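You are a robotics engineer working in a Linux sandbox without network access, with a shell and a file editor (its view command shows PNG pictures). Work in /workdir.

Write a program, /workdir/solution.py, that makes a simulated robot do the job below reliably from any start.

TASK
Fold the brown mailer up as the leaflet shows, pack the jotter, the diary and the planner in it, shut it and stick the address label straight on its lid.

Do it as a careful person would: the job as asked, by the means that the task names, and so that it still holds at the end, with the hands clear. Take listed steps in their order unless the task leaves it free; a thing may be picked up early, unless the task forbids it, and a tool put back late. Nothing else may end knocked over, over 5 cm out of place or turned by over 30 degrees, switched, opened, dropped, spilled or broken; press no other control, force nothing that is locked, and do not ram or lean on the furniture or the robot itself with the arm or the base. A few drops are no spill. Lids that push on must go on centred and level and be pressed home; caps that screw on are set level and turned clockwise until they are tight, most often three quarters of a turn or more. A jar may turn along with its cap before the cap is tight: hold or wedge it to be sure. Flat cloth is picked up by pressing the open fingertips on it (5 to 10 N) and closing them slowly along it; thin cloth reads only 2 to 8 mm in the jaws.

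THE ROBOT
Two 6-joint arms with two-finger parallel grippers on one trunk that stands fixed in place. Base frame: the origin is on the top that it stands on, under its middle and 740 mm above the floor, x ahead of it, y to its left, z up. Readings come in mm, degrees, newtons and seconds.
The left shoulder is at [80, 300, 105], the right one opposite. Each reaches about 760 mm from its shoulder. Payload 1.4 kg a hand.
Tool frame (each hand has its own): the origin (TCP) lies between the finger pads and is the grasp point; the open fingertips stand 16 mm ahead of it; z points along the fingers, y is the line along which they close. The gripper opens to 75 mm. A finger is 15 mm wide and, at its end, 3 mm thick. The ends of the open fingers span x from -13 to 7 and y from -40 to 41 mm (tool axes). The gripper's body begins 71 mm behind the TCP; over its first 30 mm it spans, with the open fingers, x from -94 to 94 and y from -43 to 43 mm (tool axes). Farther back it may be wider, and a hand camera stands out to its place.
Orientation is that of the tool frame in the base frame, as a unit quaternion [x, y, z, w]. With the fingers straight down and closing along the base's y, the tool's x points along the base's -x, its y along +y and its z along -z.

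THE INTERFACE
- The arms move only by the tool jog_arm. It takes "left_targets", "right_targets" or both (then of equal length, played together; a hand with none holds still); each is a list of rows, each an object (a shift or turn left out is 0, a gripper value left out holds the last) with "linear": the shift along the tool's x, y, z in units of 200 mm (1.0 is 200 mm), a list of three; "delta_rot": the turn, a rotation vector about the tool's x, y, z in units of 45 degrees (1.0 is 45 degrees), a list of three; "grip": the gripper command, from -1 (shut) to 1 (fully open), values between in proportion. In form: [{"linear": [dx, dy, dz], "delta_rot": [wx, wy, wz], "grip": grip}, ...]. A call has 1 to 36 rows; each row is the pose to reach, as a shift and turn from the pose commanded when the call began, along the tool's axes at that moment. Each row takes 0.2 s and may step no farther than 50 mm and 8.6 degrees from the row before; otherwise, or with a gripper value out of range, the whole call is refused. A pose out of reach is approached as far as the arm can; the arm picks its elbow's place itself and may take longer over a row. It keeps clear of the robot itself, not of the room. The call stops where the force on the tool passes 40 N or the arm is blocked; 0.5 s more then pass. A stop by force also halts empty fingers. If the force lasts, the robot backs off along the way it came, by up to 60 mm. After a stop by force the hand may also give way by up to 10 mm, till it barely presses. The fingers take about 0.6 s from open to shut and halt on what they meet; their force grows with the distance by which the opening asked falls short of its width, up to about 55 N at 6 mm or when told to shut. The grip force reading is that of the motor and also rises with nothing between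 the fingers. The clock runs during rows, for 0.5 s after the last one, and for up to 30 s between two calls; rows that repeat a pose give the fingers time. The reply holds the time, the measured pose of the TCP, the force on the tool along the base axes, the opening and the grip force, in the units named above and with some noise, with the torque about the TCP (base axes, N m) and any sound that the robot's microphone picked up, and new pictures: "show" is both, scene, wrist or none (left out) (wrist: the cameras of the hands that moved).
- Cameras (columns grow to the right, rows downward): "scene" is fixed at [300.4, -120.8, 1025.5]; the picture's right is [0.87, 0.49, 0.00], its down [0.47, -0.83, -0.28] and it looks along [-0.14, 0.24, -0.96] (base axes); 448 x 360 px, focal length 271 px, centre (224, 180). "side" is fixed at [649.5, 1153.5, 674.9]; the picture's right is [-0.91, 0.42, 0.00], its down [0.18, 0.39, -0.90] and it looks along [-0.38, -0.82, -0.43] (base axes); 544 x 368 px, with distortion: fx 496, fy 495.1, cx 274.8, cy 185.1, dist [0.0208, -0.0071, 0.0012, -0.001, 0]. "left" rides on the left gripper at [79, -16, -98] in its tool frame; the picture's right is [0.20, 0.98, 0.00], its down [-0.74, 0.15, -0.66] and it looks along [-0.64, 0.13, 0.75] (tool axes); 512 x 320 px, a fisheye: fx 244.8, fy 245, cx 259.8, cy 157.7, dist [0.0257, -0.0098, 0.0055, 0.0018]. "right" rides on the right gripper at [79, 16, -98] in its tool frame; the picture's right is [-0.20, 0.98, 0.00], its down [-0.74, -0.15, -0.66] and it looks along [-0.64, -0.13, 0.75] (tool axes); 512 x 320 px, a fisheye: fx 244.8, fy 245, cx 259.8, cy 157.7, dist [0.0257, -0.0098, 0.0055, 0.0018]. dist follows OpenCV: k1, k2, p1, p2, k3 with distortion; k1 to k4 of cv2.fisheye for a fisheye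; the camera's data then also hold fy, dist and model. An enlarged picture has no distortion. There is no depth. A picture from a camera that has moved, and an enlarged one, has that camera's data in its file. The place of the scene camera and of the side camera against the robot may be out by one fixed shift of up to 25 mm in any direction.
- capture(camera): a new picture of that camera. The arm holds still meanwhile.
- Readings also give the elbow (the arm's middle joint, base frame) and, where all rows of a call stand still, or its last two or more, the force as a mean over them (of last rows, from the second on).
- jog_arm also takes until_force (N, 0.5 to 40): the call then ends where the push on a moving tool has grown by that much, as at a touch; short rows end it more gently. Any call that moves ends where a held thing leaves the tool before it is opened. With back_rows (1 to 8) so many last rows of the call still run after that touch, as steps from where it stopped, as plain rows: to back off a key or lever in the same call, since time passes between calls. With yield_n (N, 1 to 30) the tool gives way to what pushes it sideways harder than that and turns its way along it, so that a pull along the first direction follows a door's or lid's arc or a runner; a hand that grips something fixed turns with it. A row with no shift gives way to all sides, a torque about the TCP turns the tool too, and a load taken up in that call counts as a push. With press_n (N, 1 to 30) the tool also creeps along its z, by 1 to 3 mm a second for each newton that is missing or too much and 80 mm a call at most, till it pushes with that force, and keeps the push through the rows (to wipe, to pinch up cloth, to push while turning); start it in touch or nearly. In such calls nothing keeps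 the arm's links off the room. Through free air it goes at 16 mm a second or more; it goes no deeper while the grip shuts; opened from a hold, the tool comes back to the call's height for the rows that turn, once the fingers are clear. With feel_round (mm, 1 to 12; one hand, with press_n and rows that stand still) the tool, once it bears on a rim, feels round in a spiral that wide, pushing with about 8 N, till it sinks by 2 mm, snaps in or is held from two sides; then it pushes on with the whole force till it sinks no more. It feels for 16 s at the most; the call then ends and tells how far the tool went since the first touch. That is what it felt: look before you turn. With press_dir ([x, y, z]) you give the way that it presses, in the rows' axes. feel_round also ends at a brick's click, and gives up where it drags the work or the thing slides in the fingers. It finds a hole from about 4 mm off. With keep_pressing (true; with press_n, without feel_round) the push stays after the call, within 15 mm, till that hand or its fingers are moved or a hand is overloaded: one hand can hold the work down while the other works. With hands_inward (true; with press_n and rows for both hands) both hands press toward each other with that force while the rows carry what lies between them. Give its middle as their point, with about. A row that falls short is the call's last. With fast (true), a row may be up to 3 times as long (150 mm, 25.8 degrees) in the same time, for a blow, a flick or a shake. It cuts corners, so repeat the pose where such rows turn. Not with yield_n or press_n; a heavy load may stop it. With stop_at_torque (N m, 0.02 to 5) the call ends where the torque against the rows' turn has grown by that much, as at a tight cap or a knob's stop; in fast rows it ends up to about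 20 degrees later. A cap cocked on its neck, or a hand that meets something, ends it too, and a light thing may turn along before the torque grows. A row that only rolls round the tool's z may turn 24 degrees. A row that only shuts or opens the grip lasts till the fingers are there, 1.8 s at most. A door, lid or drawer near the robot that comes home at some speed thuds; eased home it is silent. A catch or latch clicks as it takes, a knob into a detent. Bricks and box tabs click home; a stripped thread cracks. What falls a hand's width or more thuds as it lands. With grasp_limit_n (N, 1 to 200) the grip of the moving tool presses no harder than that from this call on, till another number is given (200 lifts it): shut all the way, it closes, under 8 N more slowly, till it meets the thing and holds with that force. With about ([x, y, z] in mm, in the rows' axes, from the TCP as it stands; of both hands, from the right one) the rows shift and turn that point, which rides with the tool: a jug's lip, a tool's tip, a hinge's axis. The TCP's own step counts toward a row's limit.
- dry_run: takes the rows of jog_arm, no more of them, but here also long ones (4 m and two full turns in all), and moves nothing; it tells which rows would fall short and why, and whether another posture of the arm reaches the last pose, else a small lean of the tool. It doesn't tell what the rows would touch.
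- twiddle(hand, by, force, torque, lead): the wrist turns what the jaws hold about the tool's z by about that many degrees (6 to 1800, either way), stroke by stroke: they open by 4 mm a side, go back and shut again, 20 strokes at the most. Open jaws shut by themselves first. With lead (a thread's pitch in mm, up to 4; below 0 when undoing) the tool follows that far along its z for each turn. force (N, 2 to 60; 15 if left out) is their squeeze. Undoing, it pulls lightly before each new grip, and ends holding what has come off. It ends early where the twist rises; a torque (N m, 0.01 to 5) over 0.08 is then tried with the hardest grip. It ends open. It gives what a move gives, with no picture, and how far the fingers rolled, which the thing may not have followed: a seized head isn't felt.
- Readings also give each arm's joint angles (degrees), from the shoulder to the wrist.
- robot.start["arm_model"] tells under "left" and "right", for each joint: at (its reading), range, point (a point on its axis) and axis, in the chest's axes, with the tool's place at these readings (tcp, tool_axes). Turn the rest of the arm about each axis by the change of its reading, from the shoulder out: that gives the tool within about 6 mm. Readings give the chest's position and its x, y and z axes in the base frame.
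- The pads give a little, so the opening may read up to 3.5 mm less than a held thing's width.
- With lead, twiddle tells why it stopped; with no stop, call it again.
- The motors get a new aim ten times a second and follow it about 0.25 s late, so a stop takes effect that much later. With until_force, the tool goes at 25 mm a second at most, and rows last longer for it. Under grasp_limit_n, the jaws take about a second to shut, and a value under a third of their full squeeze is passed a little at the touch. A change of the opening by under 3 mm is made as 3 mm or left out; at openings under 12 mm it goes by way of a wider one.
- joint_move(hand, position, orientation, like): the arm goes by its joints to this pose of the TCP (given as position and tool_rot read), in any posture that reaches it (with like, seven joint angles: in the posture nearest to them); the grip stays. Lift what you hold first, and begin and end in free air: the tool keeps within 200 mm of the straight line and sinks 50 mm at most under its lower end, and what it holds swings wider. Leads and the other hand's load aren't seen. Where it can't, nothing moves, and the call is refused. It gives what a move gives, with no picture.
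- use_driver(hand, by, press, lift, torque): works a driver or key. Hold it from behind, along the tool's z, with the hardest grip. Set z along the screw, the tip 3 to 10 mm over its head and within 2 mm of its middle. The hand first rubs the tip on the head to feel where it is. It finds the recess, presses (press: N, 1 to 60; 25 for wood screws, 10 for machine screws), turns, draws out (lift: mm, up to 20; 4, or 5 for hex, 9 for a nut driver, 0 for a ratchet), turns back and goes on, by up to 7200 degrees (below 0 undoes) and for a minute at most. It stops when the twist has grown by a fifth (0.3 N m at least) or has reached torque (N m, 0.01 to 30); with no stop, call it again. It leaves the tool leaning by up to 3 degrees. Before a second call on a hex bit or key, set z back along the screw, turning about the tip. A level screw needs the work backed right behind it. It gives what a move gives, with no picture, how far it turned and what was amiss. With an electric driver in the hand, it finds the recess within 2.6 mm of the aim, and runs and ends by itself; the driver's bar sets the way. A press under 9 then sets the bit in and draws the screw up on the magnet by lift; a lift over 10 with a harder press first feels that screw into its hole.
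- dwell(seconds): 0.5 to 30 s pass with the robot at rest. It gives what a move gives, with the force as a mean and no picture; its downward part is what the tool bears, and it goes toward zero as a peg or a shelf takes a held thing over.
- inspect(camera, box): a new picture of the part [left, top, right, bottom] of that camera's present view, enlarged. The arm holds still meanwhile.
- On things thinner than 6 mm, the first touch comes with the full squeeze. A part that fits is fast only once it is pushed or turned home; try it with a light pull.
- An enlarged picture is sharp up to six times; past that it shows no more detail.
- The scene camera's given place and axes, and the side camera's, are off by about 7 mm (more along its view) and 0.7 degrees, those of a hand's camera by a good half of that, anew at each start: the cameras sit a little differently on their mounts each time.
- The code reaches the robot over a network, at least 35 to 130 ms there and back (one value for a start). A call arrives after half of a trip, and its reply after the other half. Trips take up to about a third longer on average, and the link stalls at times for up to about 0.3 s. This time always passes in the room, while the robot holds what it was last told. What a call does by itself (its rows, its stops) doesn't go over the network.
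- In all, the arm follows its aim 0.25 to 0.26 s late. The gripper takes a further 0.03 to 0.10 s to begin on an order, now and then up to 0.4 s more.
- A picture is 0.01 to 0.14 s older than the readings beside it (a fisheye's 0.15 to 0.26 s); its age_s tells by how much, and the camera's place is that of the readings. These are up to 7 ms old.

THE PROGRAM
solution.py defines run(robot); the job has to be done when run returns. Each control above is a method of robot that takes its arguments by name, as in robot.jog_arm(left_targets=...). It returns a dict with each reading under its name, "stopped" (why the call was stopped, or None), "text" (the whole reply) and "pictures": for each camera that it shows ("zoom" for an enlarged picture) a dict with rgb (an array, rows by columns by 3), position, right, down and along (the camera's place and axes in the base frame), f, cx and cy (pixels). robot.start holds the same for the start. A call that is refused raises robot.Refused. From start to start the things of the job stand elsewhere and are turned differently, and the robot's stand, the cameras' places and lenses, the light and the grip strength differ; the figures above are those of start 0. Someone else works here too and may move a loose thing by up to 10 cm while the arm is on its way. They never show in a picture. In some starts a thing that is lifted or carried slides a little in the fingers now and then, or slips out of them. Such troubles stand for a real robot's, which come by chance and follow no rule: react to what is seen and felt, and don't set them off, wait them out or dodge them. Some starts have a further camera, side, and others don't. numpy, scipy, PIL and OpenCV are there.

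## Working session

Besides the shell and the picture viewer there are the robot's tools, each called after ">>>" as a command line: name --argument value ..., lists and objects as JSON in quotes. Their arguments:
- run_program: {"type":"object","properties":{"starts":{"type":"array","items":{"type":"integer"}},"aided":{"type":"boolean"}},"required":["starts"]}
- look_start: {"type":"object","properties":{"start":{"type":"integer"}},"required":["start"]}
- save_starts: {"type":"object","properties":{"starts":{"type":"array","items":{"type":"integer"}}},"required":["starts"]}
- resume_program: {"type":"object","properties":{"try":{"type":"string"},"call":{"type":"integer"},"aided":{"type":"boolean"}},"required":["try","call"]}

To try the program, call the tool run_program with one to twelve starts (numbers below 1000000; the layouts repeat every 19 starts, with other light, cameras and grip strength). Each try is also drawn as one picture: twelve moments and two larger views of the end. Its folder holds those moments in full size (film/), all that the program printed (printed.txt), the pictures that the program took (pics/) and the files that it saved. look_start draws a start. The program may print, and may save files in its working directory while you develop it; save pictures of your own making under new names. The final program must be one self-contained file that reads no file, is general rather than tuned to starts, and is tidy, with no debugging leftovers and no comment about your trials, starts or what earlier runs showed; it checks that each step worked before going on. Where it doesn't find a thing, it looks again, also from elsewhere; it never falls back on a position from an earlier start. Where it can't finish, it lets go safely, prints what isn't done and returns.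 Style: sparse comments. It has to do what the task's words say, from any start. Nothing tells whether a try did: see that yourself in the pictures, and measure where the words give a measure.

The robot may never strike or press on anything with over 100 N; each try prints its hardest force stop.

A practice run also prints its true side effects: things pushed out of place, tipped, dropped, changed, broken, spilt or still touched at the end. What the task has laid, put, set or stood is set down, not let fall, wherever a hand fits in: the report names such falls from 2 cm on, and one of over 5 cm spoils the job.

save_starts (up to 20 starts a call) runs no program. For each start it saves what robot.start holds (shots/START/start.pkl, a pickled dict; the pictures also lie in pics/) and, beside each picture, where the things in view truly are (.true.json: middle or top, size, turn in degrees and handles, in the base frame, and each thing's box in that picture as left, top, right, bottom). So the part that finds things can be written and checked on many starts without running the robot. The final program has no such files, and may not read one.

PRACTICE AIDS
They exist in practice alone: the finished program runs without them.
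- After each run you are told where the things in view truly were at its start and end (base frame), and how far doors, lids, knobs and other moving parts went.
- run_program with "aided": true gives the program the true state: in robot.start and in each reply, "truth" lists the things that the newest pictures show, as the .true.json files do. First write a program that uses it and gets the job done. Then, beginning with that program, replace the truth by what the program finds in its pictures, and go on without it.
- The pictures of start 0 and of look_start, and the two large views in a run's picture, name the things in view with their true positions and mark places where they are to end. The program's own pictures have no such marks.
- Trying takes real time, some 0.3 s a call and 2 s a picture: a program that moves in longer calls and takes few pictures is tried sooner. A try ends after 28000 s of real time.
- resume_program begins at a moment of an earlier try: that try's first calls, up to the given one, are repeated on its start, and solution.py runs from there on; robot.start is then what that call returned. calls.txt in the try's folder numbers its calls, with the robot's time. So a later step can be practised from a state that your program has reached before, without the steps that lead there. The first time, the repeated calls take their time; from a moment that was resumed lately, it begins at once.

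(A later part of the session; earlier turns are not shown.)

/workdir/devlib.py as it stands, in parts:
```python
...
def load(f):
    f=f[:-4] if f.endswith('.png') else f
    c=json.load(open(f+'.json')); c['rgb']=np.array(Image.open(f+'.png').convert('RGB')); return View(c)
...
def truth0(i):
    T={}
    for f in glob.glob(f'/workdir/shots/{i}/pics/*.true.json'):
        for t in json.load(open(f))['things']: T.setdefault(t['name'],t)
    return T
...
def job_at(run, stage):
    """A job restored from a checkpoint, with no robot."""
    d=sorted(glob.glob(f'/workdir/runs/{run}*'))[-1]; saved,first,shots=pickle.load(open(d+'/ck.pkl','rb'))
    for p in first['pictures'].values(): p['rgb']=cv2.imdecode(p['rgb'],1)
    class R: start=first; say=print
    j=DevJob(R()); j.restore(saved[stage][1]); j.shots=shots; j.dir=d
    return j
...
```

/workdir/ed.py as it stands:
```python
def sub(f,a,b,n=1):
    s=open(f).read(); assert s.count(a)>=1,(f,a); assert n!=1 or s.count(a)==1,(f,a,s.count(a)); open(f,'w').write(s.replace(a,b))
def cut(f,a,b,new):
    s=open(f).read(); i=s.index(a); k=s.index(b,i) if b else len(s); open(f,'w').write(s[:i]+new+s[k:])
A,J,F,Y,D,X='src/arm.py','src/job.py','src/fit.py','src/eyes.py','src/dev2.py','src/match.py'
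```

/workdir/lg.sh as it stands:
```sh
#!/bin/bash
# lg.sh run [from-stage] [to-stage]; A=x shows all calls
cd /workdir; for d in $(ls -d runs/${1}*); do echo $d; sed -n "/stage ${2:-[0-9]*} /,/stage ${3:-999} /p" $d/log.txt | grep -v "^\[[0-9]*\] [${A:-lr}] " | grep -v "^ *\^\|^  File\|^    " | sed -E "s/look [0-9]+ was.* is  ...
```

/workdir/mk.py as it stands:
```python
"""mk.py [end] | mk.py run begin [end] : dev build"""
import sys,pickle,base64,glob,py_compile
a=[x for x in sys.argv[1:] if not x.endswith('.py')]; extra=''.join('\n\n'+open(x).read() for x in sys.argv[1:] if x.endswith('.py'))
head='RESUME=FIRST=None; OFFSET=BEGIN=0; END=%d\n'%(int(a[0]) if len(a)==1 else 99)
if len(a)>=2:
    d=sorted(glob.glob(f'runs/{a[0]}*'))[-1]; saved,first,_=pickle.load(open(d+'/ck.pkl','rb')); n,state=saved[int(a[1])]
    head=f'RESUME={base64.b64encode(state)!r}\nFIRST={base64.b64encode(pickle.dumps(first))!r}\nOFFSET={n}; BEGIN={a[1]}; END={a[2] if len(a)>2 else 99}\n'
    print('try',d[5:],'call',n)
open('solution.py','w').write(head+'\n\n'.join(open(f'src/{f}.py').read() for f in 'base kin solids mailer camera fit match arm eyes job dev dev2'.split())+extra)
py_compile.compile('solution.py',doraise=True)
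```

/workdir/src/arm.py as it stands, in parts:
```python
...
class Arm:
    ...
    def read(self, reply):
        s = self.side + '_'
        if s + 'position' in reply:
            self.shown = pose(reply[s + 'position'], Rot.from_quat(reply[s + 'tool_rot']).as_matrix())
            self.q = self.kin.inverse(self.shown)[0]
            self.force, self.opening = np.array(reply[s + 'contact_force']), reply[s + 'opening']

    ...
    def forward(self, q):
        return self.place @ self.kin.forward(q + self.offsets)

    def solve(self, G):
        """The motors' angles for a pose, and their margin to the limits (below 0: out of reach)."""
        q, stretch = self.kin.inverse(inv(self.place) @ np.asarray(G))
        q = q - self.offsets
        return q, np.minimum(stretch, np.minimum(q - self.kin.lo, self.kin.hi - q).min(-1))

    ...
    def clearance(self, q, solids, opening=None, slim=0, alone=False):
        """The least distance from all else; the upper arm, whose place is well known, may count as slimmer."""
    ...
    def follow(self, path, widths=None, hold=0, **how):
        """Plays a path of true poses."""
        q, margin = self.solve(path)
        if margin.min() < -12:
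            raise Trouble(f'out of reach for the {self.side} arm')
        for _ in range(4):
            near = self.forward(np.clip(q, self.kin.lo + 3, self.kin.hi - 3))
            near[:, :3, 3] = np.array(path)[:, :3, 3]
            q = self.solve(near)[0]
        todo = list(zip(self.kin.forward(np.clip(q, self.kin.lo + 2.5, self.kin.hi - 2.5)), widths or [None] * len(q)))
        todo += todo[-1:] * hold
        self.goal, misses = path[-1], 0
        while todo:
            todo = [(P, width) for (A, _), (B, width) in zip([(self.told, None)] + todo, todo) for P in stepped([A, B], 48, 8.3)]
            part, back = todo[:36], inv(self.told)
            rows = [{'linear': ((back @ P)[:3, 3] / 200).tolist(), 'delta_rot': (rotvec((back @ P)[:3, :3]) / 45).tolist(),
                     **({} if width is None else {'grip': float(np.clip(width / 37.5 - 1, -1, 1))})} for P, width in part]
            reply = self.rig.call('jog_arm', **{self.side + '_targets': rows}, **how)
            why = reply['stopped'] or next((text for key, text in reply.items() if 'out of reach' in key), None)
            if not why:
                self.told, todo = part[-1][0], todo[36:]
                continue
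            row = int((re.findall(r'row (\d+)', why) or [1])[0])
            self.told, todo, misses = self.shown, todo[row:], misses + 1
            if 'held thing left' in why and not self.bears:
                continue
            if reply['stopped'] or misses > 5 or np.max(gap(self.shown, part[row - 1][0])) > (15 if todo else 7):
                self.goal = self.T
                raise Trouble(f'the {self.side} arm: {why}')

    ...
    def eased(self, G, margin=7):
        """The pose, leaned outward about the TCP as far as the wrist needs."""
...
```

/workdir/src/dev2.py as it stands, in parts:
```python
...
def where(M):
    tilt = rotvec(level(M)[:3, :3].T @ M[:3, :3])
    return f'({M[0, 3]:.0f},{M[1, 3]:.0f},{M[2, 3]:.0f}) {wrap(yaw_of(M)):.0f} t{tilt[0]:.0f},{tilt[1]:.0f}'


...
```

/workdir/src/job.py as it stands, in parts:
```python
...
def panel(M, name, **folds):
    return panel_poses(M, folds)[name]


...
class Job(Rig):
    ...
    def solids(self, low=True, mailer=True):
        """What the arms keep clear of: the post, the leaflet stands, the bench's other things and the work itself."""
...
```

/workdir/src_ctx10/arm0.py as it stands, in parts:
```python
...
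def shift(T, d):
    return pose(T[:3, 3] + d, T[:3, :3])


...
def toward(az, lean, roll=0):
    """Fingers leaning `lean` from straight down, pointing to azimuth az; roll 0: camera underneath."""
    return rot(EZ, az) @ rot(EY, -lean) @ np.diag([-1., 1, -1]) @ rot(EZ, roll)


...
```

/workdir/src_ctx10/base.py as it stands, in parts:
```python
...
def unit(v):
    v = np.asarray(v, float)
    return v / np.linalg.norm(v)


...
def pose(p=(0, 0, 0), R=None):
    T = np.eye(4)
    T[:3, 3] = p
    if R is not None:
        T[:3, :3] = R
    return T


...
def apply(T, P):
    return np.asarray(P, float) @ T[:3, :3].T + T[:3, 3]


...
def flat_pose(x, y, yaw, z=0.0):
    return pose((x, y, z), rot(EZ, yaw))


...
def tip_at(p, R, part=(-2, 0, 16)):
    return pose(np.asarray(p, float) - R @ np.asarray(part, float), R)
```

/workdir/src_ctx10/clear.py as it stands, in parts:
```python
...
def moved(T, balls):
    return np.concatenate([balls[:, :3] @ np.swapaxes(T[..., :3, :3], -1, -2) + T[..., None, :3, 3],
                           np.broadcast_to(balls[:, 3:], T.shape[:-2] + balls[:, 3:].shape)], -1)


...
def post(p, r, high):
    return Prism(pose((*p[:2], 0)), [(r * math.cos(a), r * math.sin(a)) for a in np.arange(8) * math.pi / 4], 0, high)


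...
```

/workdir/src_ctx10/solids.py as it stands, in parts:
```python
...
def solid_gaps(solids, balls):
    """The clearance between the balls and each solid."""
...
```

```bash
cd /workdir && sed -i "s#d=sorted(glob.glob(f'/workdir/runs/{run}\*'))\[-1\]; saved,first,shots#d=(glob.glob(f'/workdir/runs/{run}') or sorted(glob.glob(f'/workdir/runs/{run}*')))[-1]; saved,first,shots#" devlib.py && sed -i "s#d=sorted(glob.glob(f'runs/{a\[0\]}\*'))\[-1\]#d=(glob.glob(f'runs/{a[0]}') or sorted(glob.glob(f'runs/{a[0]}*')))[-1]#" mk.py && sed -i 's#for d in $(ls -d runs/${1}\*)#for d in $(ls -d runs/${1} 2>/dev/null || ls -d runs/${1}*)#' lg.sh && cat > t_x.py <<'E'
from devlib import *
j=job_at('075_start1',5)
L=pickle.load(open(j.dir+'/log.pkl','rb'))
a=j.right
print(a.kin.lo,a.kin.hi,a.offsets)
for i in range(132,139):
    n,kw,r=L[i]; a.read(r)
    print(i,n,len(kw.get('right_targets',[])),np.array(r['right_joint angles']),a.q,r['stopped'], [k for k in r if not k.startswith(('left','right'))])
print(L[134][2]['text'][:900])
E
python3 t_x.py
```

```text
[-148.  -88.    2.  -88.    2. -118.] [173. 118. 175.  88. 178. 118.] [ 0.3 -0.4 -0.   1.8  0.5 -4.4]
132 jog_arm 1 [ 1.9 15.   0.  77.3 51.8 88.2  3.5] [ 1.9 14.9 77.2 51.8 88.3  3.5] None ['stopped', 'text', 'clock', 'chest position', 'chest axes', 'truth', 'pictures']
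133 jog_arm 36 [ 62.8 -58.3   0.  162.7  -4.   86.7 -94.2] [ 62.8 -58.3 162.7  -4.   86.7 -94.2] None ['stopped', 'text', 'clock', 'chest position', 'chest axes', 'truth', 'pictures']
134 jog_arm 13 [  64.6  -14.9    0.   171.9  -66.4   87.6 -100. ] [  64.5  -15.1  171.9  -66.2   87.5 -100.1] None ['stopped', 'text', 'clock', 'chest position', 'chest axes', 'truth', 'pictures']
135 jog_arm 2 [  64.6  -14.8    0.   172.4  -67.    87.6 -100. ] [  64.7  -15.1  172.4  -66.6   87.7 -100. ] None ['stopped', 'text', 'clock', 'chest position', 'chest axes', 'truth', 'pictures']
136 jog_arm 2 [  64.3  -13.9    0.   172.7  -68.7   86.8 -100. ] [  64.2  -14.2  172.7  -68.3   86.6 -100.1] None ['stopped', 'text', 'clock', 'chest position', 'chest axes', 'truth', 'pictures']
137 jog_arm 6 [  64.8   -9.6    0.   167.1  -56.4   87.2 -100.1] [  64.8   -9.6  167.1  -56.3   87.3 -100. ] None ['stopped', 'text', 'clock', 'chest position', 'chest axes', 'truth', 'pictures']
138 jog_arm 1 [  64.7   -9.3    0.   167.2  -56.    87.2 -100.1] [  64.7   -9.4  167.2  -55.9   87.3 -100.1] None ['stopped', 'text', 'clock', 'chest position', 'chest axes', 'truth', 'pictures']
clock: 320.6
left_position: [409.9, 206.0, 113.6]
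left_tool_rot: [0.64, 0.707, -0.22, 0.206]
left_contact_force: [-0.5, -0.3, -0.2]
left_torque: [0.12, -0.03, 0.01]
left_opening: 2.2
left_grip_force: 58.1
left_joint angles: [5.5, 16.7, 0.0, 89.2, 69.5, 55.1, -77.4]
left_elbow: [156.0, 291.0, 358.0]
right_position: [241.0, -4.0, 163.3]
right_tool_rot: [0.706, -0.08, 0.2, -0.674]
right_contact_force: [1.6, -1.8, 3.2]
right_torque: [-0.02, 0.06, 0.01]
right_opening: 54.7
right_grip_force: 0.1
right_joint angles: [64.6, -14.9, 0.0, 171.9, -66.4, 87.6, -100.0]
right_elbow: [38.9, -343.0, 360.0]
right joints allow a turn about the tool's z of: [210.0, -10.0]
chest position: [0.1, -0.0, 104.9]
chest axes: [[1.0, 0.0, 0.0], [0.0, 1.0, 0.0], [0.0, 0.0, 1.0]]
```

```bash
cd /workdir && cat > t_x.py <<'E'
from devlib import *
for run in ('075_start1','075_start0','075_start8','075_start12','075_start7'):
    j=job_at(run,5)
    s=[s for s in j.shots if s['tilted']][0]
    M,folds=s['got']; a=j.right
    hold = pose((-103, -133, CARD / 2), aim(rot(EZ, 67) @ EX, x=EX))
    print(run,where(M),where(s['M']))
    for MM in (M,s['M']):
        G = panel(MM, 'back ear-', **folds) @ hold
        for d in (-40,-30,-25,0):
            q,m=a.solve(G@pose((0,0,d))); print('  ',d,(G@pose((0,0,d)))[:3,3],q,round(float(m),1),round(float(a.clearance(q,j.solids(True,False),55,alone=True))))
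E
python3 t_x.py
```

```text
075_start1 (353,153,79) 0 t-19,-8 (352,151,70) 1 t-19,-7
   -40 [236.7 -13.1 120.6] [  64.6  -28.   172.6  -42.1   87.4 -100.1] 2.4 56
   -30 [240.5  -4.2 118.1] [  64.7  -22.9  171.4  -46.    87.5 -100. ] 3.6 57
   -25 [242.4   0.3 116.8] [  64.8  -20.5  170.7  -47.7   87.6 -100. ] 4.3 56
   0 [251.9  22.5 110.6] [  65.   -10.   166.9  -54.3   87.8 -100. ] 8.1 50
   -40 [235.8 -14.3 114.5] [ 64.8 -27.3 173.1 -42.6  87.6 -99.1] 1.9 56
   -30 [239.6  -5.4 111.9] [ 64.9 -22.1 171.9 -46.6  87.7 -99. ] 3.1 53
   -25 [241.5  -1.  110.6] [ 65.  -19.7 171.2 -48.3  87.8 -99. ] 3.8 52
   0 [251.   21.2 104. ] [ 65.2  -9.1 167.4 -55.   88.  -99. ] 7.6 45
075_start0 (350,149,75) 0 t-20,-7 (351,149,71) 0 t-20,-6
   -40 [232.2 -15.4 120.5] [  66.5  -28.   172.2  -40.3   90.2 -102.8] 2.8 31
   -30 [236.1  -6.6 117.8] [  66.5  -22.9  171.   -44.2   90.1 -102.8] 4.0 35
   -25 [238.   -2.2 116.5] [  66.5  -20.5  170.4  -45.9   90.1 -102.8] 4.6 34
   0 [247.6  19.9 109.8] [  66.4  -10.   166.6  -52.6   90.1 -102.9] 8.4 29
   -40 [233.  -14.7 118.8] [  66.5  -27.9  171.7  -39.2   90.3 -101.9] 3.3 32
   -30 [236.9  -5.9 116. ] [  66.5  -22.8  170.5  -43.1   90.2 -101.9] 4.5 35
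   -25 [238.8  -1.5 114.6] [  66.5  -20.4  169.8  -44.8   90.2 -101.9] 5.2 34
   0 [248.5  20.4 107.7] [  66.4  -10.   166.1  -51.5   90.2 -101.9] 8.9 29
075_start8 (351,147,75) 1 t-20,-7 (352,146,70) 0 t-20,-6
   -40 [235.3 -18.2 120.2] [  64.1  -27.9  172.1  -39.1   88.6 -102.3] 2.9 29
   -30 [239.   -9.3 117.5] [  64.3  -22.7  170.9  -43.1   88.8 -102.3] 4.1 37
   -25 [240.9  -4.9 116.2] [  64.4  -20.2  170.2  -44.9   88.9 -102.3] 4.8 36
   0 [250.4  17.3 109.6] [  64.7   -9.7  166.4  -51.6   89.3 -102.2] 8.6 30
   -40 [234.5 -17.9 117.9] [  64.8  -28.   171.7  -38.    89.6 -100.6] 3.3 30
   -30 [238.4  -9.1 115.2] [  64.9  -22.8  170.5  -42.    89.7 -100.6] 4.5 37
   -25 [240.3  -4.7 113.8] [  65.   -20.4  169.9  -43.8   89.8 -100.5] 5.1 36
   0 [249.8  17.3 106.9] [  65.3   -9.8  166.1  -50.6   90.1 -100.5] 8.9 30
075_start12 (353,152,80) 0 t-19,-8 (352,149,71) 0 t-19,-7
   -40 [236.2 -14.2 121.5] [  66.3  -24.6  171.6  -44.    90.2 -108.2] 3.4 60
   -30 [240.   -5.3 119. ] [  66.3  -19.8  170.2  -47.5   90.2 -108.2] 4.8 58
   -25 [242.   -0.9 117.7] [  66.4  -17.5  169.5  -49.    90.3 -108.2] 5.5 57
   0 [251.5  21.3 111.5] [  66.5   -7.8  165.5  -54.7   90.4 -108.1] 9.5 50
   -40 [234.7 -15.9 115.1] [  66.8  -23.9  172.2  -44.5   90.9 -107.1] 2.8 56
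   -30 [238.6  -7.  112.5] [  66.8  -19.   170.8  -48.1   90.9 -107.1] 4.2 54
   -25 [240.5  -2.6 111.2] [  66.8  -16.8  170.1  -49.6   90.9 -107.1] 4.9 52
   0 [250.2  19.5 104.6] [  66.9   -6.9  166.   -55.4   91.  -107.1] 9.0 46
075_start7 (351,153,80) -0 t-19,-8 (351,150,71) -0 t-20,-7
   -40 [232.8 -11.6 121.4] [  64.1  -26.3  172.   -40.6   87.4 -105. ] 3.0 56
   -30 [236.7  -2.7 118.9] [  64.2  -21.2  170.7  -44.3   87.4 -105. ] 4.3 58
   -25 [238.6   1.7 117.6] [  64.2  -18.9  170.   -45.9   87.5 -104.9] 5.0 57
   0 [248.4  23.8 111.3] [  64.3   -8.7  166.1  -52.2   87.6 -104.9] 8.9 50
   -40 [232.3 -13.7 117. ] [  64.2  -26.9  172.   -38.9   87.7 -104. ] 3.0 55
   -30 [236.3  -4.9 114.3] [  64.3  -21.8  170.8  -42.8   87.7 -104. ] 4.2 56
   -25 [238.2  -0.5 113. ] [  64.3  -19.4  170.1  -44.5   87.7 -104. ] 4.9 55
   0 [248.   21.5 106.2] [  64.4   -8.9  166.3  -51.1   87.8 -103.9] 8.7 48
```

```bash
cd /workdir && cat > t_x.py <<'E'
from devlib import *
j=job_at('075_start1',5)
s=[s for s in j.shots if s['tilted']][0]
M,folds=s['got']; a=j.right
hold = pose((-103, -133, CARD / 2), aim(rot(EZ, 67) @ EX, x=EX))
G = panel(M, 'back ear-', **folds) @ hold@pose((0,0,-40))
path=[G]; q,m=a.solve(path); print(q)
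for _ in range(4):
    near = a.forward(np.clip(q, a.kin.lo + 3, a.kin.hi - 3))
    near[:, :3, 3] = np.array(path)[:, :3, 3]
    q = a.solve(near)[0]; print(q)
E
python3 t_x.py
```

```text
[[  64.6  -28.   172.6  -42.1   87.4 -100.1]]
[[  64.6  -27.3  173.1  -43.9   87.4 -100.1]]
[[  64.6  -25.7  173.9  -47.4   87.4 -100.1]]
[[  64.6  -22.4  175.4  -54.1   87.4 -100.1]]
[[  64.6  -14.7  177.6  -67.4   87.4 -100.1]]
```

```bash
cd /workdir
python3 - <<'E'
from ed import *
sub(A,"""            near = self.forward(np.clip(q, self.kin.lo + 3, self.kin.hi - 3))
""","""            q[:, 3:] = np.clip(q, self.kin.lo + 3, self.kin.hi - 3)[:, 3:]
            near = self.forward(q)
""")
E
sed -n '/stage 1 /,$p' runs/075_start4/log.txt | cut -c1-220 | tail -42; ls runs/075_start4 runs/075_start4/film
```

```text
[47] # find diary 0.6910368 (0,1,0) 1 t0,0
[48] # find planner 0.66357374 (2,-3,0) 0 t0,0
[49] r 110.9 [225, -165, 81] e [3, 1, 2] 0 F [0, 0, 1] o 75.0 
[50] r 111.9 [221, -167, 79] e [-1, 0, 0] 0 F [2, 0, 0] o 75.0 
[51] # sight jotter 0.8155816 [0.0, 5.0] (-1,4,0) 0 t0,0
[52] r 113.0 [234, -166, 64] e [-1, 1, 0] 0 F [-1, 0, 0] o 75.0 
[53] r 114.6 [234, -166, 20] e [-1, 0, 1] 0 F [0, 0, 1] o 75.0 
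[54] r 116.0 [234, -167, 20] e [-1, 0, 1] 0 F [-1, 0, 0] o 53.1 
[55] r 120.9 [299, -223, 62] e [-1, 1, -2] 0 F [1, 1, -1] o 53.1 
[56] r 121.9 [300, -224, 65] e [0, 0, 1] 0 F [-1, 0, -1] o 53.1 
[57] r 123.5 [301, -225, 20] e [1, -1, 1] 0 F [0, 0, 4] o 53.1 
[58] r 125.3 [301, -225, 20] e [1, -1, 1] 0 F [-1, 0, 1] o 60.0 
[59] r 126.5 [300, -226, 64] e [0, -2, 0] 0 F [0, 0, -1] o 60.0 
[60] r 127.3 [301, -226, 65] e [1, -2, 1] 0 F [0, 0, 1] o 75.0 
[61] r 131.9 [152, -186, 79] e [0, 2, 0] 1 F [2, -1, 1] o 75.0 
[62] # sight diary 0.8357117 [-69.5, 29.5] (4,0,0) -2 t0,0
[63] r 133.8 [152, -187, 79] e [-1, 1, 0] 0 F [0, -1, 0] o 14.0 
[64] ! 135.6 [134, -244, 69] e [9, 14, 5] 1 F [1, 1, 1] o 14.0 {'right hand out of re': "row 6 (row 6: the arm would meet the robot's body; short by 4.0 mm and 0.0 degrees)"}
[65] ! 136.3 [134, -244, 69] e [9, 13, 5] 1 F [1, 2, 1] o 14.0 {'right hand out of re': "row 1 (row 1: the arm would meet the robot's body; short by 15.0 mm and 1.0 degrees)"}
[66] ! 137.1 [134, -244, 69] e [9, 13, 5] 1 F [0, 2, 0] o 14.0 {'right hand out of re': "row 1 (row 1: the arm would meet the robot's body; short by 18.0 mm and 1.0 degrees)"}
[67] r 138.8 [150, -188, 79] e [-2, -1, 0] 0 F [-1, -1, 0] o 14.0 
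[68] ! 140.6 [133, -243, 69] e [8, 14, 5] 1 F [0, 2, 1] o 14.0 {'right hand out of re': "row 6 (row 6: the arm would meet the robot's body; short by 6.0 mm and 0.0 degrees)"}
[69] ! 141.4 [132, -244, 68] e [8, 14, 4] 1 F [0, 1, 0] o 14.0 {'right hand out of re': "row 1 (row 1: the arm would meet the robot's body; short by 15.0 mm and 1.0 degrees)"}
[70] ! 142.2 [132, -244, 68] e [8, 14, 4] 1 F [1, 2, -1] o 14.0 {'right hand out of re': "row 1 (row 1: the arm would meet the robot's body; short by 15.0 mm and 1.0 degrees)"}
[71] r 143.9 [150, -188, 80] e [0, 0, 1] 0 F [0, -1, 0] o 14.0 
[72] ! 145.7 [133, -243, 69] e [9, 14, 5] 1 F [0, 1, 0] o 14.0 {'right hand out of re': "row 6 (row 6: the arm would meet the robot's body; short by 6.0 mm and 0.0 degrees)"}
[73] ! 146.4 [133, -243, 69] e [8, 14, 5] 1 F [0, 2, 2] o 14.0 {'right hand out of re': "row 1 (row 1: the arm would meet the robot's body; short by 15.0 mm and 1.0 degrees)"}
[74] ! 147.2 [133, -243, 69] e [8, 14, 5] 1 F [1, 2, 1] o 14.0 {'right hand out of re': "row 1 (row 1: the arm would meet the robot's body; short by 17.0 mm and 1.0 degrees)"}
[75] r 149.0 [149, -190, 80] e [-2, -2, 0] 0 F [0, -2, -1] o 14.0 
[75] # ine 1134, in sight_book
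    self.draw_out(name)
    ~~~~~~~~~~~~~^^^^^^
  File "solution.py", line 1124, in draw_out
    self.stroke(arm, path, 14, 6)
    ~~~~~~~~~~~^^^^^^^^^^^^^^^^^^
  File "solution.py", line 1208, in stroke
    arm.travel(arm.eased(shift(path[0], (0, 0, 30))), width)
    ~~~~~~~~~~^^^^^^^^^^^^^^^^^^^^^^^^^^^^^^^^^^^^^^^^^^^^^^
  File "solution.py", line 778, in travel
    raise Trouble(f'no free way for the {self.side} arm')
<run_path>.Trouble: no free way for the right arm
 19:34:54
runs/075_start4:
calls.txt
ck.pkl
film
film.png
log.pkl
log.txt
pics
printed.txt
solution.py

runs/075_start4/film:
00_0s.png
01_9s.png
02_23s.png
03_28s.png
04_47s.png
05_59s.png
06_74s.png
07_91s.png
08_111s.png
09_121s.png
10_139s.png
11_149s.png
```

View /workdir/runs/075_start4/film.png

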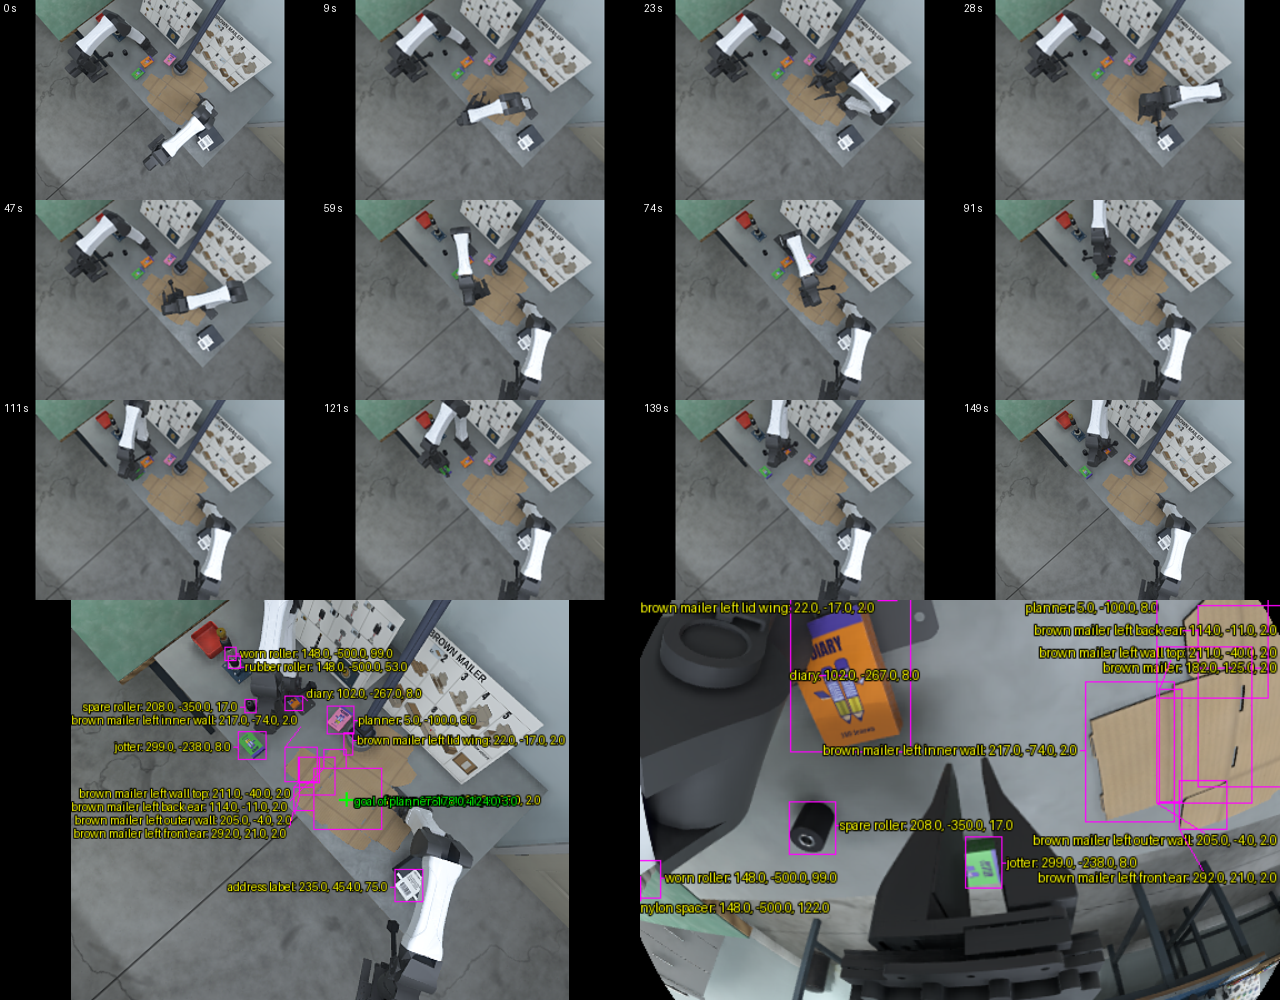

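```bash
cd /workdir && grep -l dry_run exp/*.py | tail -3; grep -h -B3 -A6 dry_run $(grep -l dry_run exp/*.py | tail -1) | head -40; cat > t_x.py <<'E'
from devlib import *
for i in range(19):
    T=truth0(i); print(i,[(tuple(int(v) for v in T[n]['centre'][:2]),int(T[n]['yaw'])) for n in COVERS], [tuple(int(v) for v in T[n]['centre'][:2]) for n in T if 'spare' in n])
import glob
for d in sorted(glob.glob('runs/0[67]*/log.pkl'))[::-1]:
    L=pickle.load(open(d,'rb')); x=[l for l in L if l[0]=='dry_run']
    if x:
        print(d,len(x)); seen=set()
        for l in x:
            k=tuple(sorted(l[2]))
            if k not in seen: seen.add(k); print({a:str(b)[:200] for a,b in l[2].items() if a!='truth'})
        break
E
python3 t_x.py
```

```text
exp/g1.py
exp/g2.py
exp/g3.py
        back = inv(arm.shown)
        rows = [{'linear': ((back @ P)[:3, 3] / 200).tolist(), 'delta_rot': (rotvec((back @ P)[:3, :3]) / 45).tolist()} for P in path]
        try:
            r = robot.dry_run(**{arm.side + '_targets': rows})
            out.append((arm.side, np.array(path), r['text']))
        except robot.Refused as e:
            pass
    import pickle
    pickle.dump(out, open('guard.pkl', 'wb'))
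0 [((252, -154), 119), ((135, -105), 88), ((26, -101), 79)] [(208, -300)]
1 [((303, -129), 105), ((193, -196), 93), ((83, -112), 106)] [(258, -350)]
2 [((296, -147), 74), ((179, -147), 99), ((71, -163), 81)] [(258, -350)]
3 [((296, -214), 100), ((177, -162), 73), ((56, -124), 72)] [(258, -350)]
4 [((239, -173), 91), ((135, -195), 86), ((5, -100), 99)] [(208, -350)]
5 [((317, -94), 109), ((195, -138), 87), ((74, -103), 85)] [(258, -300)]
6 [((300, -150), 106), ((176, -170), 88), ((64, -151), 82)] [(258, -350)]
7 [((296, -102), 99), ((126, 10), 69), ((162, -106), 127)] [(258, -300)]
8 [((260, -97), 101), ((144, -147), 116), ((15, -160), 57)] [(208, -300)]
9 [((284, -107), 90), ((173, -138), 80), ((7, -160), 92)] [(208, -300)]
10 [((268, -135), 68), ((149, -94), 77), ((39, -91), 91)] [(208, -300)]
11 [((304, -189), 109), ((186, -187), 75), ((99, -70), 92)] [(258, -350)]
12 [((298, -125), 80), ((114, -23), 87), ((146, -182), 92)] [(258, -300)]
13 [((309, -163), 114), ((193, -162), 112), ((48, -132), 107)] [(258, -350)]
14 [((299, -169), 81), ((191, -157), 87), ((39, -104), 64)] [(258, -350)]
15 [((272, -33), 70), ((130, -33), 72), ((22, 116), 82)] [(208, -200)]
16 [((292, -185), 91), ((171, -195), 84), ((55, -119), 73)] [(258, -350)]
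17 [((280, -141), 99), ((164, -113), 58), ((12, -161), 81)] [(208, -300)]
18 [((255, -159), 106), ((142, -140), 112), ((30, -107), 93)] [(208, -300)]
```

```bash
cd /workdir && f=$(ls runs/*/guard.pkl | tail -1); echo $f; python3 - $f <<'E'
import pickle,sys,collections,re
o=pickle.load(open(sys.argv[1],'rb'))
c=collections.Counter(re.sub(r'[\d.]+','#',t)[:260] for _,_,t in o)
for t,n in c.most_common(6): print(n,repr(t))
E
grep -h "# sight" runs/07[2-5]*/log.txt | awk '{print $4,$5,$6,$7}' | tr -d '[],' | awk '($3>15||$3<-15||$4>15||$4<-15||$3=="False")' | head -20
```

```text
runs/064_start8/guard.pkl
123 "right hand would fall short: row #, #, #, #, #, #, #, #, #, #, #, #, #, #, #, #, #, #, #, #, #, #, #, #, #, #, #, #, #, #, #, #, #, #, # (row #: the arm would meet the robot's body; short by # mm and # degrees; no clear posture reaches the last pose from here)"
114 "left hand would fall short: row #, #, #, #, #, #, #, #, #, #, #, #, #, #, #, #, #, #, #, #, #, #, #, #, #, #, #, #, #, #, #, #, #, #, # (row #: the arm would meet the robot's body; short by # mm and # degrees; no clear posture reaches the last pose from here)"
38 "left hand would fall short: row #, #, #, #, #, #, #, #, #, #, #, #, #, #, #, #, #, # (row #: the arm would meet the robot's body; short by # mm and # degrees; no clear posture reaches the last pose from here)"
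34 "left hand would fall short: row #, #, #, #, #, #, #, #, #, #, #, #, #, #, #, # (row #: the arm would meet the robot's body; short by # mm and # degrees; no clear posture reaches the last pose from here)"
29 "right hand would fall short: row #, #, #, #, #, #, #, #, #, #, #, #, #, #, #, #, #, #, # (row #: the arm would meet the robot's body; short by # mm and # degrees; no clear posture reaches the last pose from here)"
28 "right hand would fall short: row #, #, #, #, #, #, #, #, #, #, #, #, #, #, #, #, #, #, #, # (row #: the arm would meet the robot's body; short by # mm and # degrees; no clear posture reaches the last pose from here)"
diary 0.8357117 -69.5 29.5
planner 0.7999141 -22.3 5.2
planner 0.73062515 0.0 -17.0
```

```bash
cd /workdir && cat > t_x.py <<'E'
from devlib import *
import time
j=job_at('075_start4',1)
L=pickle.load(open(j.dir+'/log.pkl','rb'))
t=[t for t in L[62][2]['truth'] if t['name']=='diary'][0]; print(t['centre'],t['yaw'],j.right.kin.foot,j.right.place[:3,3],where(j.gauge))
T=j.gauge@flat_pose(*t['centre'][:2],t['yaw'])
for a in j.arms: a.read(L[62][2])
a=j.right
a.read(L[65][2]); print('stopped', a.clearance(a.q,j.solids(False,False),14,alone=True), a.shown[:3,3], a.q)
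t0=time.time()
ways=[]
fixtures = [post((0, 0), 50, 20)] + j.feet
for aside in (0,45,-45):
    way = 80 * rot(EZ, aside) @ unit(vec(200, -60, 0) - T[:3, 3])
    free = solid_gaps(fixtures, moved(shift(T, way / 2), BOOK_BALLS)).min()
    for arm,y,az,(lean,roll) in product(j.arms,(0,-20,20,-33,33),range(0,360,30),[(0,0),*product((25,45),(0,90,-90))]):
        G = tip_at(apply(T, (0, y, BOOK[2] + 2+lean/8)), toward(az, lean,roll))
        path=[arm.eased(shift(G, (0, 0, 30)))] + [shift(G, t * way) for t in np.linspace(0, 1, 5)]
        if arm.solve(path)[1].min()<2: continue
        room=j.room(arm,path,14,False)
        ways.append((round(min(room, 12) + min(free, 0) - abs(y) / 8 - abs(aside) / 10-lean/5,1),round(room,1),round(free),arm.side,aside,y,az,lean,roll))
print(time.time()-t0,len(ways))
for w in sorted(ways)[::-1][:12]: print(w)
print(max(w for w in ways if w[-2]==0))
print(max(w for w in ways if w[3]=='left'))
E
python3 t_x.py | sed 's/np.float[0-9]*//g'
```

```text
[102.0, -267.0, 8.0] 87.0 [  59.9 -300.     0. ] [ 0.6  7.  -4.1] (0,6,0) 1 t0,0
stopped 3.1575157255053057 [ 131.2 -249.5   73.2] [ 21.  -33.  139.9  73.6  87.8  20.4]
1.363006591796875 494
((-5.8), (7.9), 1, 'right', -45, -33, 270, 25, -90)
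((-6.5), (7.1), 1, 'right', -45, -33, 240, 25, -90)
((-9.6), (8.0), 1, 'right', -45, -33, 270, 45, -90)
((-12.3), (1.4), 1, 'right', -45, -33, 210, 25, 90)
((-13.2), (4.4), 1, 'right', -45, -33, 240, 45, -90)
((-13.7), (3.9), 1, 'left', -45, -33, 270, 45, -90)
((-14.5), (3.1), 1, 'left', -45, -33, 240, 45, -90)
((-15.7), (-3.7), 1, 'right', -45, -20, 270, 25, -90)
((-16.1), (-0.1), 1, 'right', -45, -20, 240, 45, -90)
((-16.6), (-3.0), 1, 'right', -45, -33, 210, 25, -90)
((-17.5), (-5.5), 1, 'right', -45, -20, 240, 25, -90)
((-17.6), (-1.6), 1, 'right', -45, -20, 270, 45, -90)
((-21.3), (-14.3), 1, 'right', -45, -20, 0, 0, 0)
((-13.7), (3.9), 1, 'left', -45, -33, 270, 45, -90)
```

```bash
cd /workdir && for s in 7 0 8 12; do echo start $s; sed -n '/stage 23 /,/stage 25 /p' runs/075_start$s/log.txt | grep -v "\] l " | sed -E "s/look [0-9]+ was.* is /look /; s/[fb]e[+-]=(89|90|91) ?//g; s/(t|i|o)[+-]=[0-9]+ //g" | cut -c1-130; done; ls runs/075_start7/film
```

```text
start 7
[346] #### stage 23 fold_wing[1] 19:45:51
[347] r 942.4 [512, -234, 190] e [12, 36, 0] 14 F [-5, 0, -3] o 30.0 
[348] r 944.1 [501, -270, 191] e [1, 0, 1] 0 F [-5, 1, -3] o 30.0 
[351] # look (273,147,0) 151 t-0,-0 f=89 b=91 l=-4 tk=77 | m8 err (-1,-1,-0) -0 t0,0 
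[356] # in place 9.376622 9.623266 0.2
[361] # look (279,140,0) 136 t-0,-0 f=89 b=91 | m13 err (-5,-1,-0) 0 t0,0 
[362] r 966.2 [500, -270, 191] e [0, 0, 1] 0 F [2, 0, 2] o 67.0 
[363] r 973.4 [281, -73, 126] e [0, 0, -1] 0 F [1, 0, 1] o 67.0 
[364] r 974.9 [283, -28, 122] e [0, -1, 0] 0 F [-1, -1, 2] o 67.0 
[365] r 979.3 [253, 26, 121] e [2, -2, 0] 1 F [0, -4, 2] o 63.8 
[366] r 984.9 [276, 44, 120] e [0, -1, -2] 0 F [0, -2, 0] o 6.7 
[367] r 985.8 [276, 46, 121] e [0, 0, -1] 0 F [1, 0, -2] o 0.0 
[369] r 1014.3 [256, 33, 122] e [3, -1, 0] 1 F [0, -3, 1] o 59.8 
[370] r 1015.7 [252, -27, 128] e [1, -1, 1] 0 F [3, 3, -1] o 59.8 
[370] #### stage 24 fold_wing[-1] 19:47:02
[371] r 1023.1 [500, -269, 189] e [0, 1, -1] 0 F [1, 0, 1] o 59.8 
[377] # look (279,145,2) 8 t2,-0 f=90 b=91 | m17 err (0,1,-2) 1 t-2,0 
[378] r 1035.7 [500, -269, 189] e [0, 1, -1] 0 F [0, -1, 0] o 67.7 
[379] r 1044.0 [174, -12, 146] e [15, 0, 13] 4 F [1, 2, 2] o 67.7 
[380] r 1045.0 [158, -12, 134] e [0, 0, 0] 0 F [0, 1, 1] o 67.7 
[381] r 1046.5 [191, 18, 123] e [0, 0, -2] 0 F [-1, -3, -2] o 67.7 
[382] r 1050.9 [247, 38, 119] e [1, -3, -3] 1 F [-1, 0, 0] o 61.9 
[383] r 1056.5 [237, 64, 120] e [1, -2, -3] 1 F [-2, -2, -1] o 6.2 
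[384] r 1062.0 [237, 64, 120] e [1, -2, -3] 1 F [-1, -1, -1] o 6.2 
[386] r 1090.6 [247, 44, 122] e [-1, 0, -1] 0 F [1, 1, 0] o 60.0 
[387] r 1091.9 [215, -3, 134] e [0, 3, 0] 0 F [3, 2, 1] o 60.0 
[387] #### stage 25 set_for_closing 19:48:16
start 0
[350] #### stage 23 fold_wing[1] 19:46:17
[351] r 999.2 [511, -129, 169] e [11, 141, -21] 22 F [-3, -1, -1] o 30.2 
[352] r 1001.3 [501, -269, 188] e [1, 1, -2] 0 F [6, 1, 3] o 30.2 
[353] r 1002.3 [501, -270, 190] e [1, 0, 0] 0 F [0, 0, -1] o 30.2 
[356] # look (273,147,0) 152 t0,-0 f=89 b=91 l=-3 tk=78 | m5 err (-0,0,-0) -0 t-0,0 tk=-5
[360] # in place 5.6407375 5.471716 0.2
[365] # look (279,142,0) 136 t0,0 f=89 b=91 | m5 err (0,1,-0) -0 t-0,-0 
[366] r 1025.3 [500, -271, 191] e [0, -1, 1] 0 F [0, 0, -1] o 67.0 
[367] r 1034.4 [275, -71, 123] e [0, 0, -1] 0 F [-1, -1, 2] o 67.0 
[368] r 1035.2 [273, -70, 123] e [-1, 0, -1] 0 F [3, 0, 0] o 67.0 
[369] r 1036.8 [275, -26, 120] e [-2, 0, 0] 0 F [-2, -1, 0] o 67.0 
[370] r 1041.2 [242, 30, 120] e [-4, -1, -2] 0 F [-2, -4, 0] o 64.1 
[371] r 1046.7 [267, 48, 120] e [-3, 0, -2] 1 F [1, 0, 1] o 6.1 
[372] r 1052.3 [267, 47, 120] e [-3, 0, -2] 1 F [1, 0, 1] o 6.1 
[374] r 1080.9 [245, 35, 122] e [-1, -1, -1] 1 F [-1, -1, 1] o 59.4 
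[375] r 1082.3 [243, -23, 126] e [-1, 1, 0] 0 F [2, 2, -1] o 59.4 
[375] #### stage 24 fold_wing[-1] 19:47:38
[376] r 1091.0 [504, -237, 172] e [4, 33, -18] 20 F [-4, 0, -2] o 59.4 
[377] r 1092.4 [501, -269, 189] e [1, 1, -1] 1 F [-2, 0, -2] o 59.4 
[380] # look (271,144,0) 10 t-0,0 f=90 b=91 | m9 err (1,-1,-0) 0 t0,-0 
[381] r 1102.3 [501, -269, 189] e [1, 1, -1] 0 F [2, 1, 2] o 67.3 
[382] r 1111.5 [202, -43, 122] e [54, -27, -5] 21 F [0, 2, 2] o 67.3 
[383] r 1113.7 [149, -17, 129] e [0, -1, 2] 0 F [1, 1, -1] o 67.3 
[384] r 1115.3 [180, 14, 122] e [0, -1, 1] 0 F [-1, -2, 1] o 67.3 
[385] r 1119.7 [237, 35, 123] e [1, -3, 0] 1 F [-1, 1, 0] o 61.2 
[386] r 1125.3 [226, 61, 124] e [1, -1, 1] 1 F [-3, -2, 0] o 6.4 
[387] r 1130.8 [226, 61, 124] e [1, -1, 1] 1 F [-1, 0, 0] o 6.4 
[389] r 1159.4 [237, 40, 124] e [-1, -1, 1] 0 F [1, 1, 1] o 59.4 
[390] r 1160.8 [205, -10, 133] e [0, -1, 2] 0 F [1, 2, 0] o 59.4 
[390] #### stage 25 set_for_closing 19:48:53
start 8
[392] #### stage 23 fold_wing[1] 19:47:05
[393] r 1068.4 [491, -186, 174] e [-9, 84, -16] 26 F [-2, -1, -2] o 30.1 
[394] r 1070.7 [499, -272, 190] e [-1, -2, 0] 0 F [1, 1, 2] o 30.1 
[397] # look (272,146,0) 152 t0,0 f=90 b=91 l=-2 tk=77 | m10 err (-4,0,-0) 0 t-0,-0 tk=-9
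[401] # in place 13.452135 13.418039 0.3
[409] # look (279,141,0) 135 t-0,0 f=89 b=90 | m10 err (-3,0,-0) 0 t0,-0 
[410] r 1094.2 [499, -271, 190] e [-1, -1, 0] 0 F [-4, 0, -3] o 67.1 
[411] r 1103.4 [298, -69, 131] e [24, 1, 3] 5 F [3, 0, 0] o 67.1 
[412] r 1104.9 [276, -71, 127] e [2, -1, -1] 0 F [2, 1, 0] o 67.1 
[413] r 1106.5 [275, -26, 123] e [-2, 0, 0] 0 F [0, -2, 1] o 67.1 
[414] r 1110.8 [244, 31, 120] e [-2, 0, -2] 1 F [-1, -4, 0] o 64.0 
[415] r 1116.4 [269, 49, 119] e [-2, 2, -3] 1 F [0, -1, 0] o 6.4 
[416] r 1117.2 [269, 49, 119] e [-1, 2, -3] 1 F [-2, -4, 0] o 6.4 
[418] r 1145.7 [250, 37, 122] e [2, 1, 0] 1 F [-2, -1, 0] o 60.2 
[419] r 1147.2 [245, -23, 127] e [1, 1, 0] 1 F [2, 1, -1] o 60.2 
[419] #### stage 24 fold_wing[-1] 19:48:47
[420] r 1156.8 [501, -270, 193] e [1, 0, 3] 1 F [-1, 0, 1] o 60.2 
[421] r 1157.7 [501, -270, 190] e [1, 0, 0] 0 F [0, -1, 1] o 60.2 
[427] # look (274,153,0) 10 t0,0 f=89 b=90 | m18 err (-1,0,-0) 1 t-0,-0 
[428] r 1170.3 [500, -269, 189] e [0, 1, -1] 0 F [1, 0, 1] o 67.2 
[429] r 1179.3 [207, -38, 91] e [52, -32, -41] 25 F [0, 1, -1] o 67.2 
[430] r 1181.5 [155, -6, 131] e [0, 1, -1] 0 F [1, 2, 0] o 67.2 
[431] r 1183.0 [187, 25, 123] e [1, 1, -1] 0 F [-1, -4, -1] o 67.2 
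[432] r 1187.4 [244, 45, 120] e [2, -3, -3] 1 F [0, 0, -1] o 61.2 
[433] r 1193.0 [232, 73, 122] e [2, 0, -1] 1 F [-1, 0, 0] o 6.9 
[434] r 1198.5 [232, 73, 122] e [2, 0, -1] 1 F [-2, -1, 0] o 6.9 
[436] r 1227.0 [243, 52, 123] e [0, 2, 0] 0 F [1, 2, -1] o 60.3 
[437] r 1228.4 [212, 1, 134] e [0, 1, 1] 0 F [2, 2, 1] o 60.3 
[437] #### stage 25 set_for_closing 19:50:27
start 12
[358] #### stage 23 fold_wing[1] 19:46:07
[359] r 975.6 [500, -269, 192] e [0, 1, 2] 1 F [-2, -1, -2] o 30.2 
[360] r 976.4 [500, -271, 192] e [0, -1, 2] 1 F [1, 0, 1] o 30.2 
[363] # look (275,148,0) 153 t0,-0 f=89 b=91 tk=78 | m5 err (-1,1,-0) -0 t-0,0 
[367] # in place 6.521743 6.4264255 0.2
[372] # look (280,141,0) 136 t-0,-0 f=89 b=90 | m11 err (-1,-0,-0) -1 t0,0 
[373] r 999.1 [499, -272, 191] e [-1, -2, 1] 1 F [0, 1, 0] o 67.1 
[374] r 1006.6 [276, -70, 125] e [1, 0, 1] 0 F [0, 0, 1] o 67.1 
[375] r 1008.2 [277, -24, 122] e [-1, 1, 1] 0 F [-1, -1, 0] o 67.1 
[376] r 1012.6 [247, 31, 121] e [0, -1, -1] 1 F [-1, -4, 0] o 64.0 
[377] r 1018.3 [270, 49, 121] e [-2, 1, -1] 1 F [1, -1, 2] o 6.5 
[378] r 1023.9 [270, 49, 121] e [-2, 1, -1] 1 F [0, -1, 2] o 6.5 
[380] r 1052.6 [249, 37, 123] e [1, 0, 1] 1 F [-1, -1, 0] o 59.5 
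[381] r 1054.2 [246, -23, 127] e [0, 1, 0] 1 F [1, 2, -2] o 59.5 
[381] #### stage 24 fold_wing[-1] 19:47:33
[382] r 1061.6 [501, -268, 192] e [1, 2, 2] 1 F [-3, 0, -2] o 59.5 
[383] r 1062.7 [500, -270, 190] e [0, 0, 0] 0 F [1, 1, 1] o 59.5 
[387] # look (274,145,0) 10 t0,-0 f=89 b=91 | m9 err (-0,-0,-0) 0 t0,0 
[388] r 1073.6 [500, -271, 189] e [0, -1, -1] 1 F [-1, 0, -3] o 67.6 
[389] r 1082.1 [174, -7, 155] e [18, 8, 23] 2 F [-1, 3, 1] o 67.6 
[390] r 1083.7 [156, -15, 133] e [0, 1, 1] 0 F [0, 1, 3] o 67.6 
[391] r 1085.3 [189, 16, 125] e [1, 0, 1] 0 F [-2, -2, 0] o 67.6 
[392] r 1089.7 [244, 38, 121] e [1, -2, -2] 1 F [-1, 0, 0] o 61.6 
[393] r 1095.4 [233, 64, 123] e [1, 0, 0] 1 F [-2, -2, 0] o 6.5 
[394] r 1101.0 [233, 64, 123] e [1, 0, 0] 1 F [-1, -2, 0] o 6.5 
[396] r 1129.6 [244, 42, 124] e [0, 0, 1] 0 F [0, 2, 0] o 59.5 
[397] r 1131.1 [213, -7, 135] e [0, 1, 2] 0 F [2, 1, 1] o 59.5 
[397] #### stage 25 set_for_closing 19:49:02
00_0s.png
01_43s.png
02_75s.png
03_121s.png
04_182s.png
05_237s.png
06_347s.png
07_487s.png
08_687s.png
09_944s.png
10_1088s.png
11_1268s.png
```

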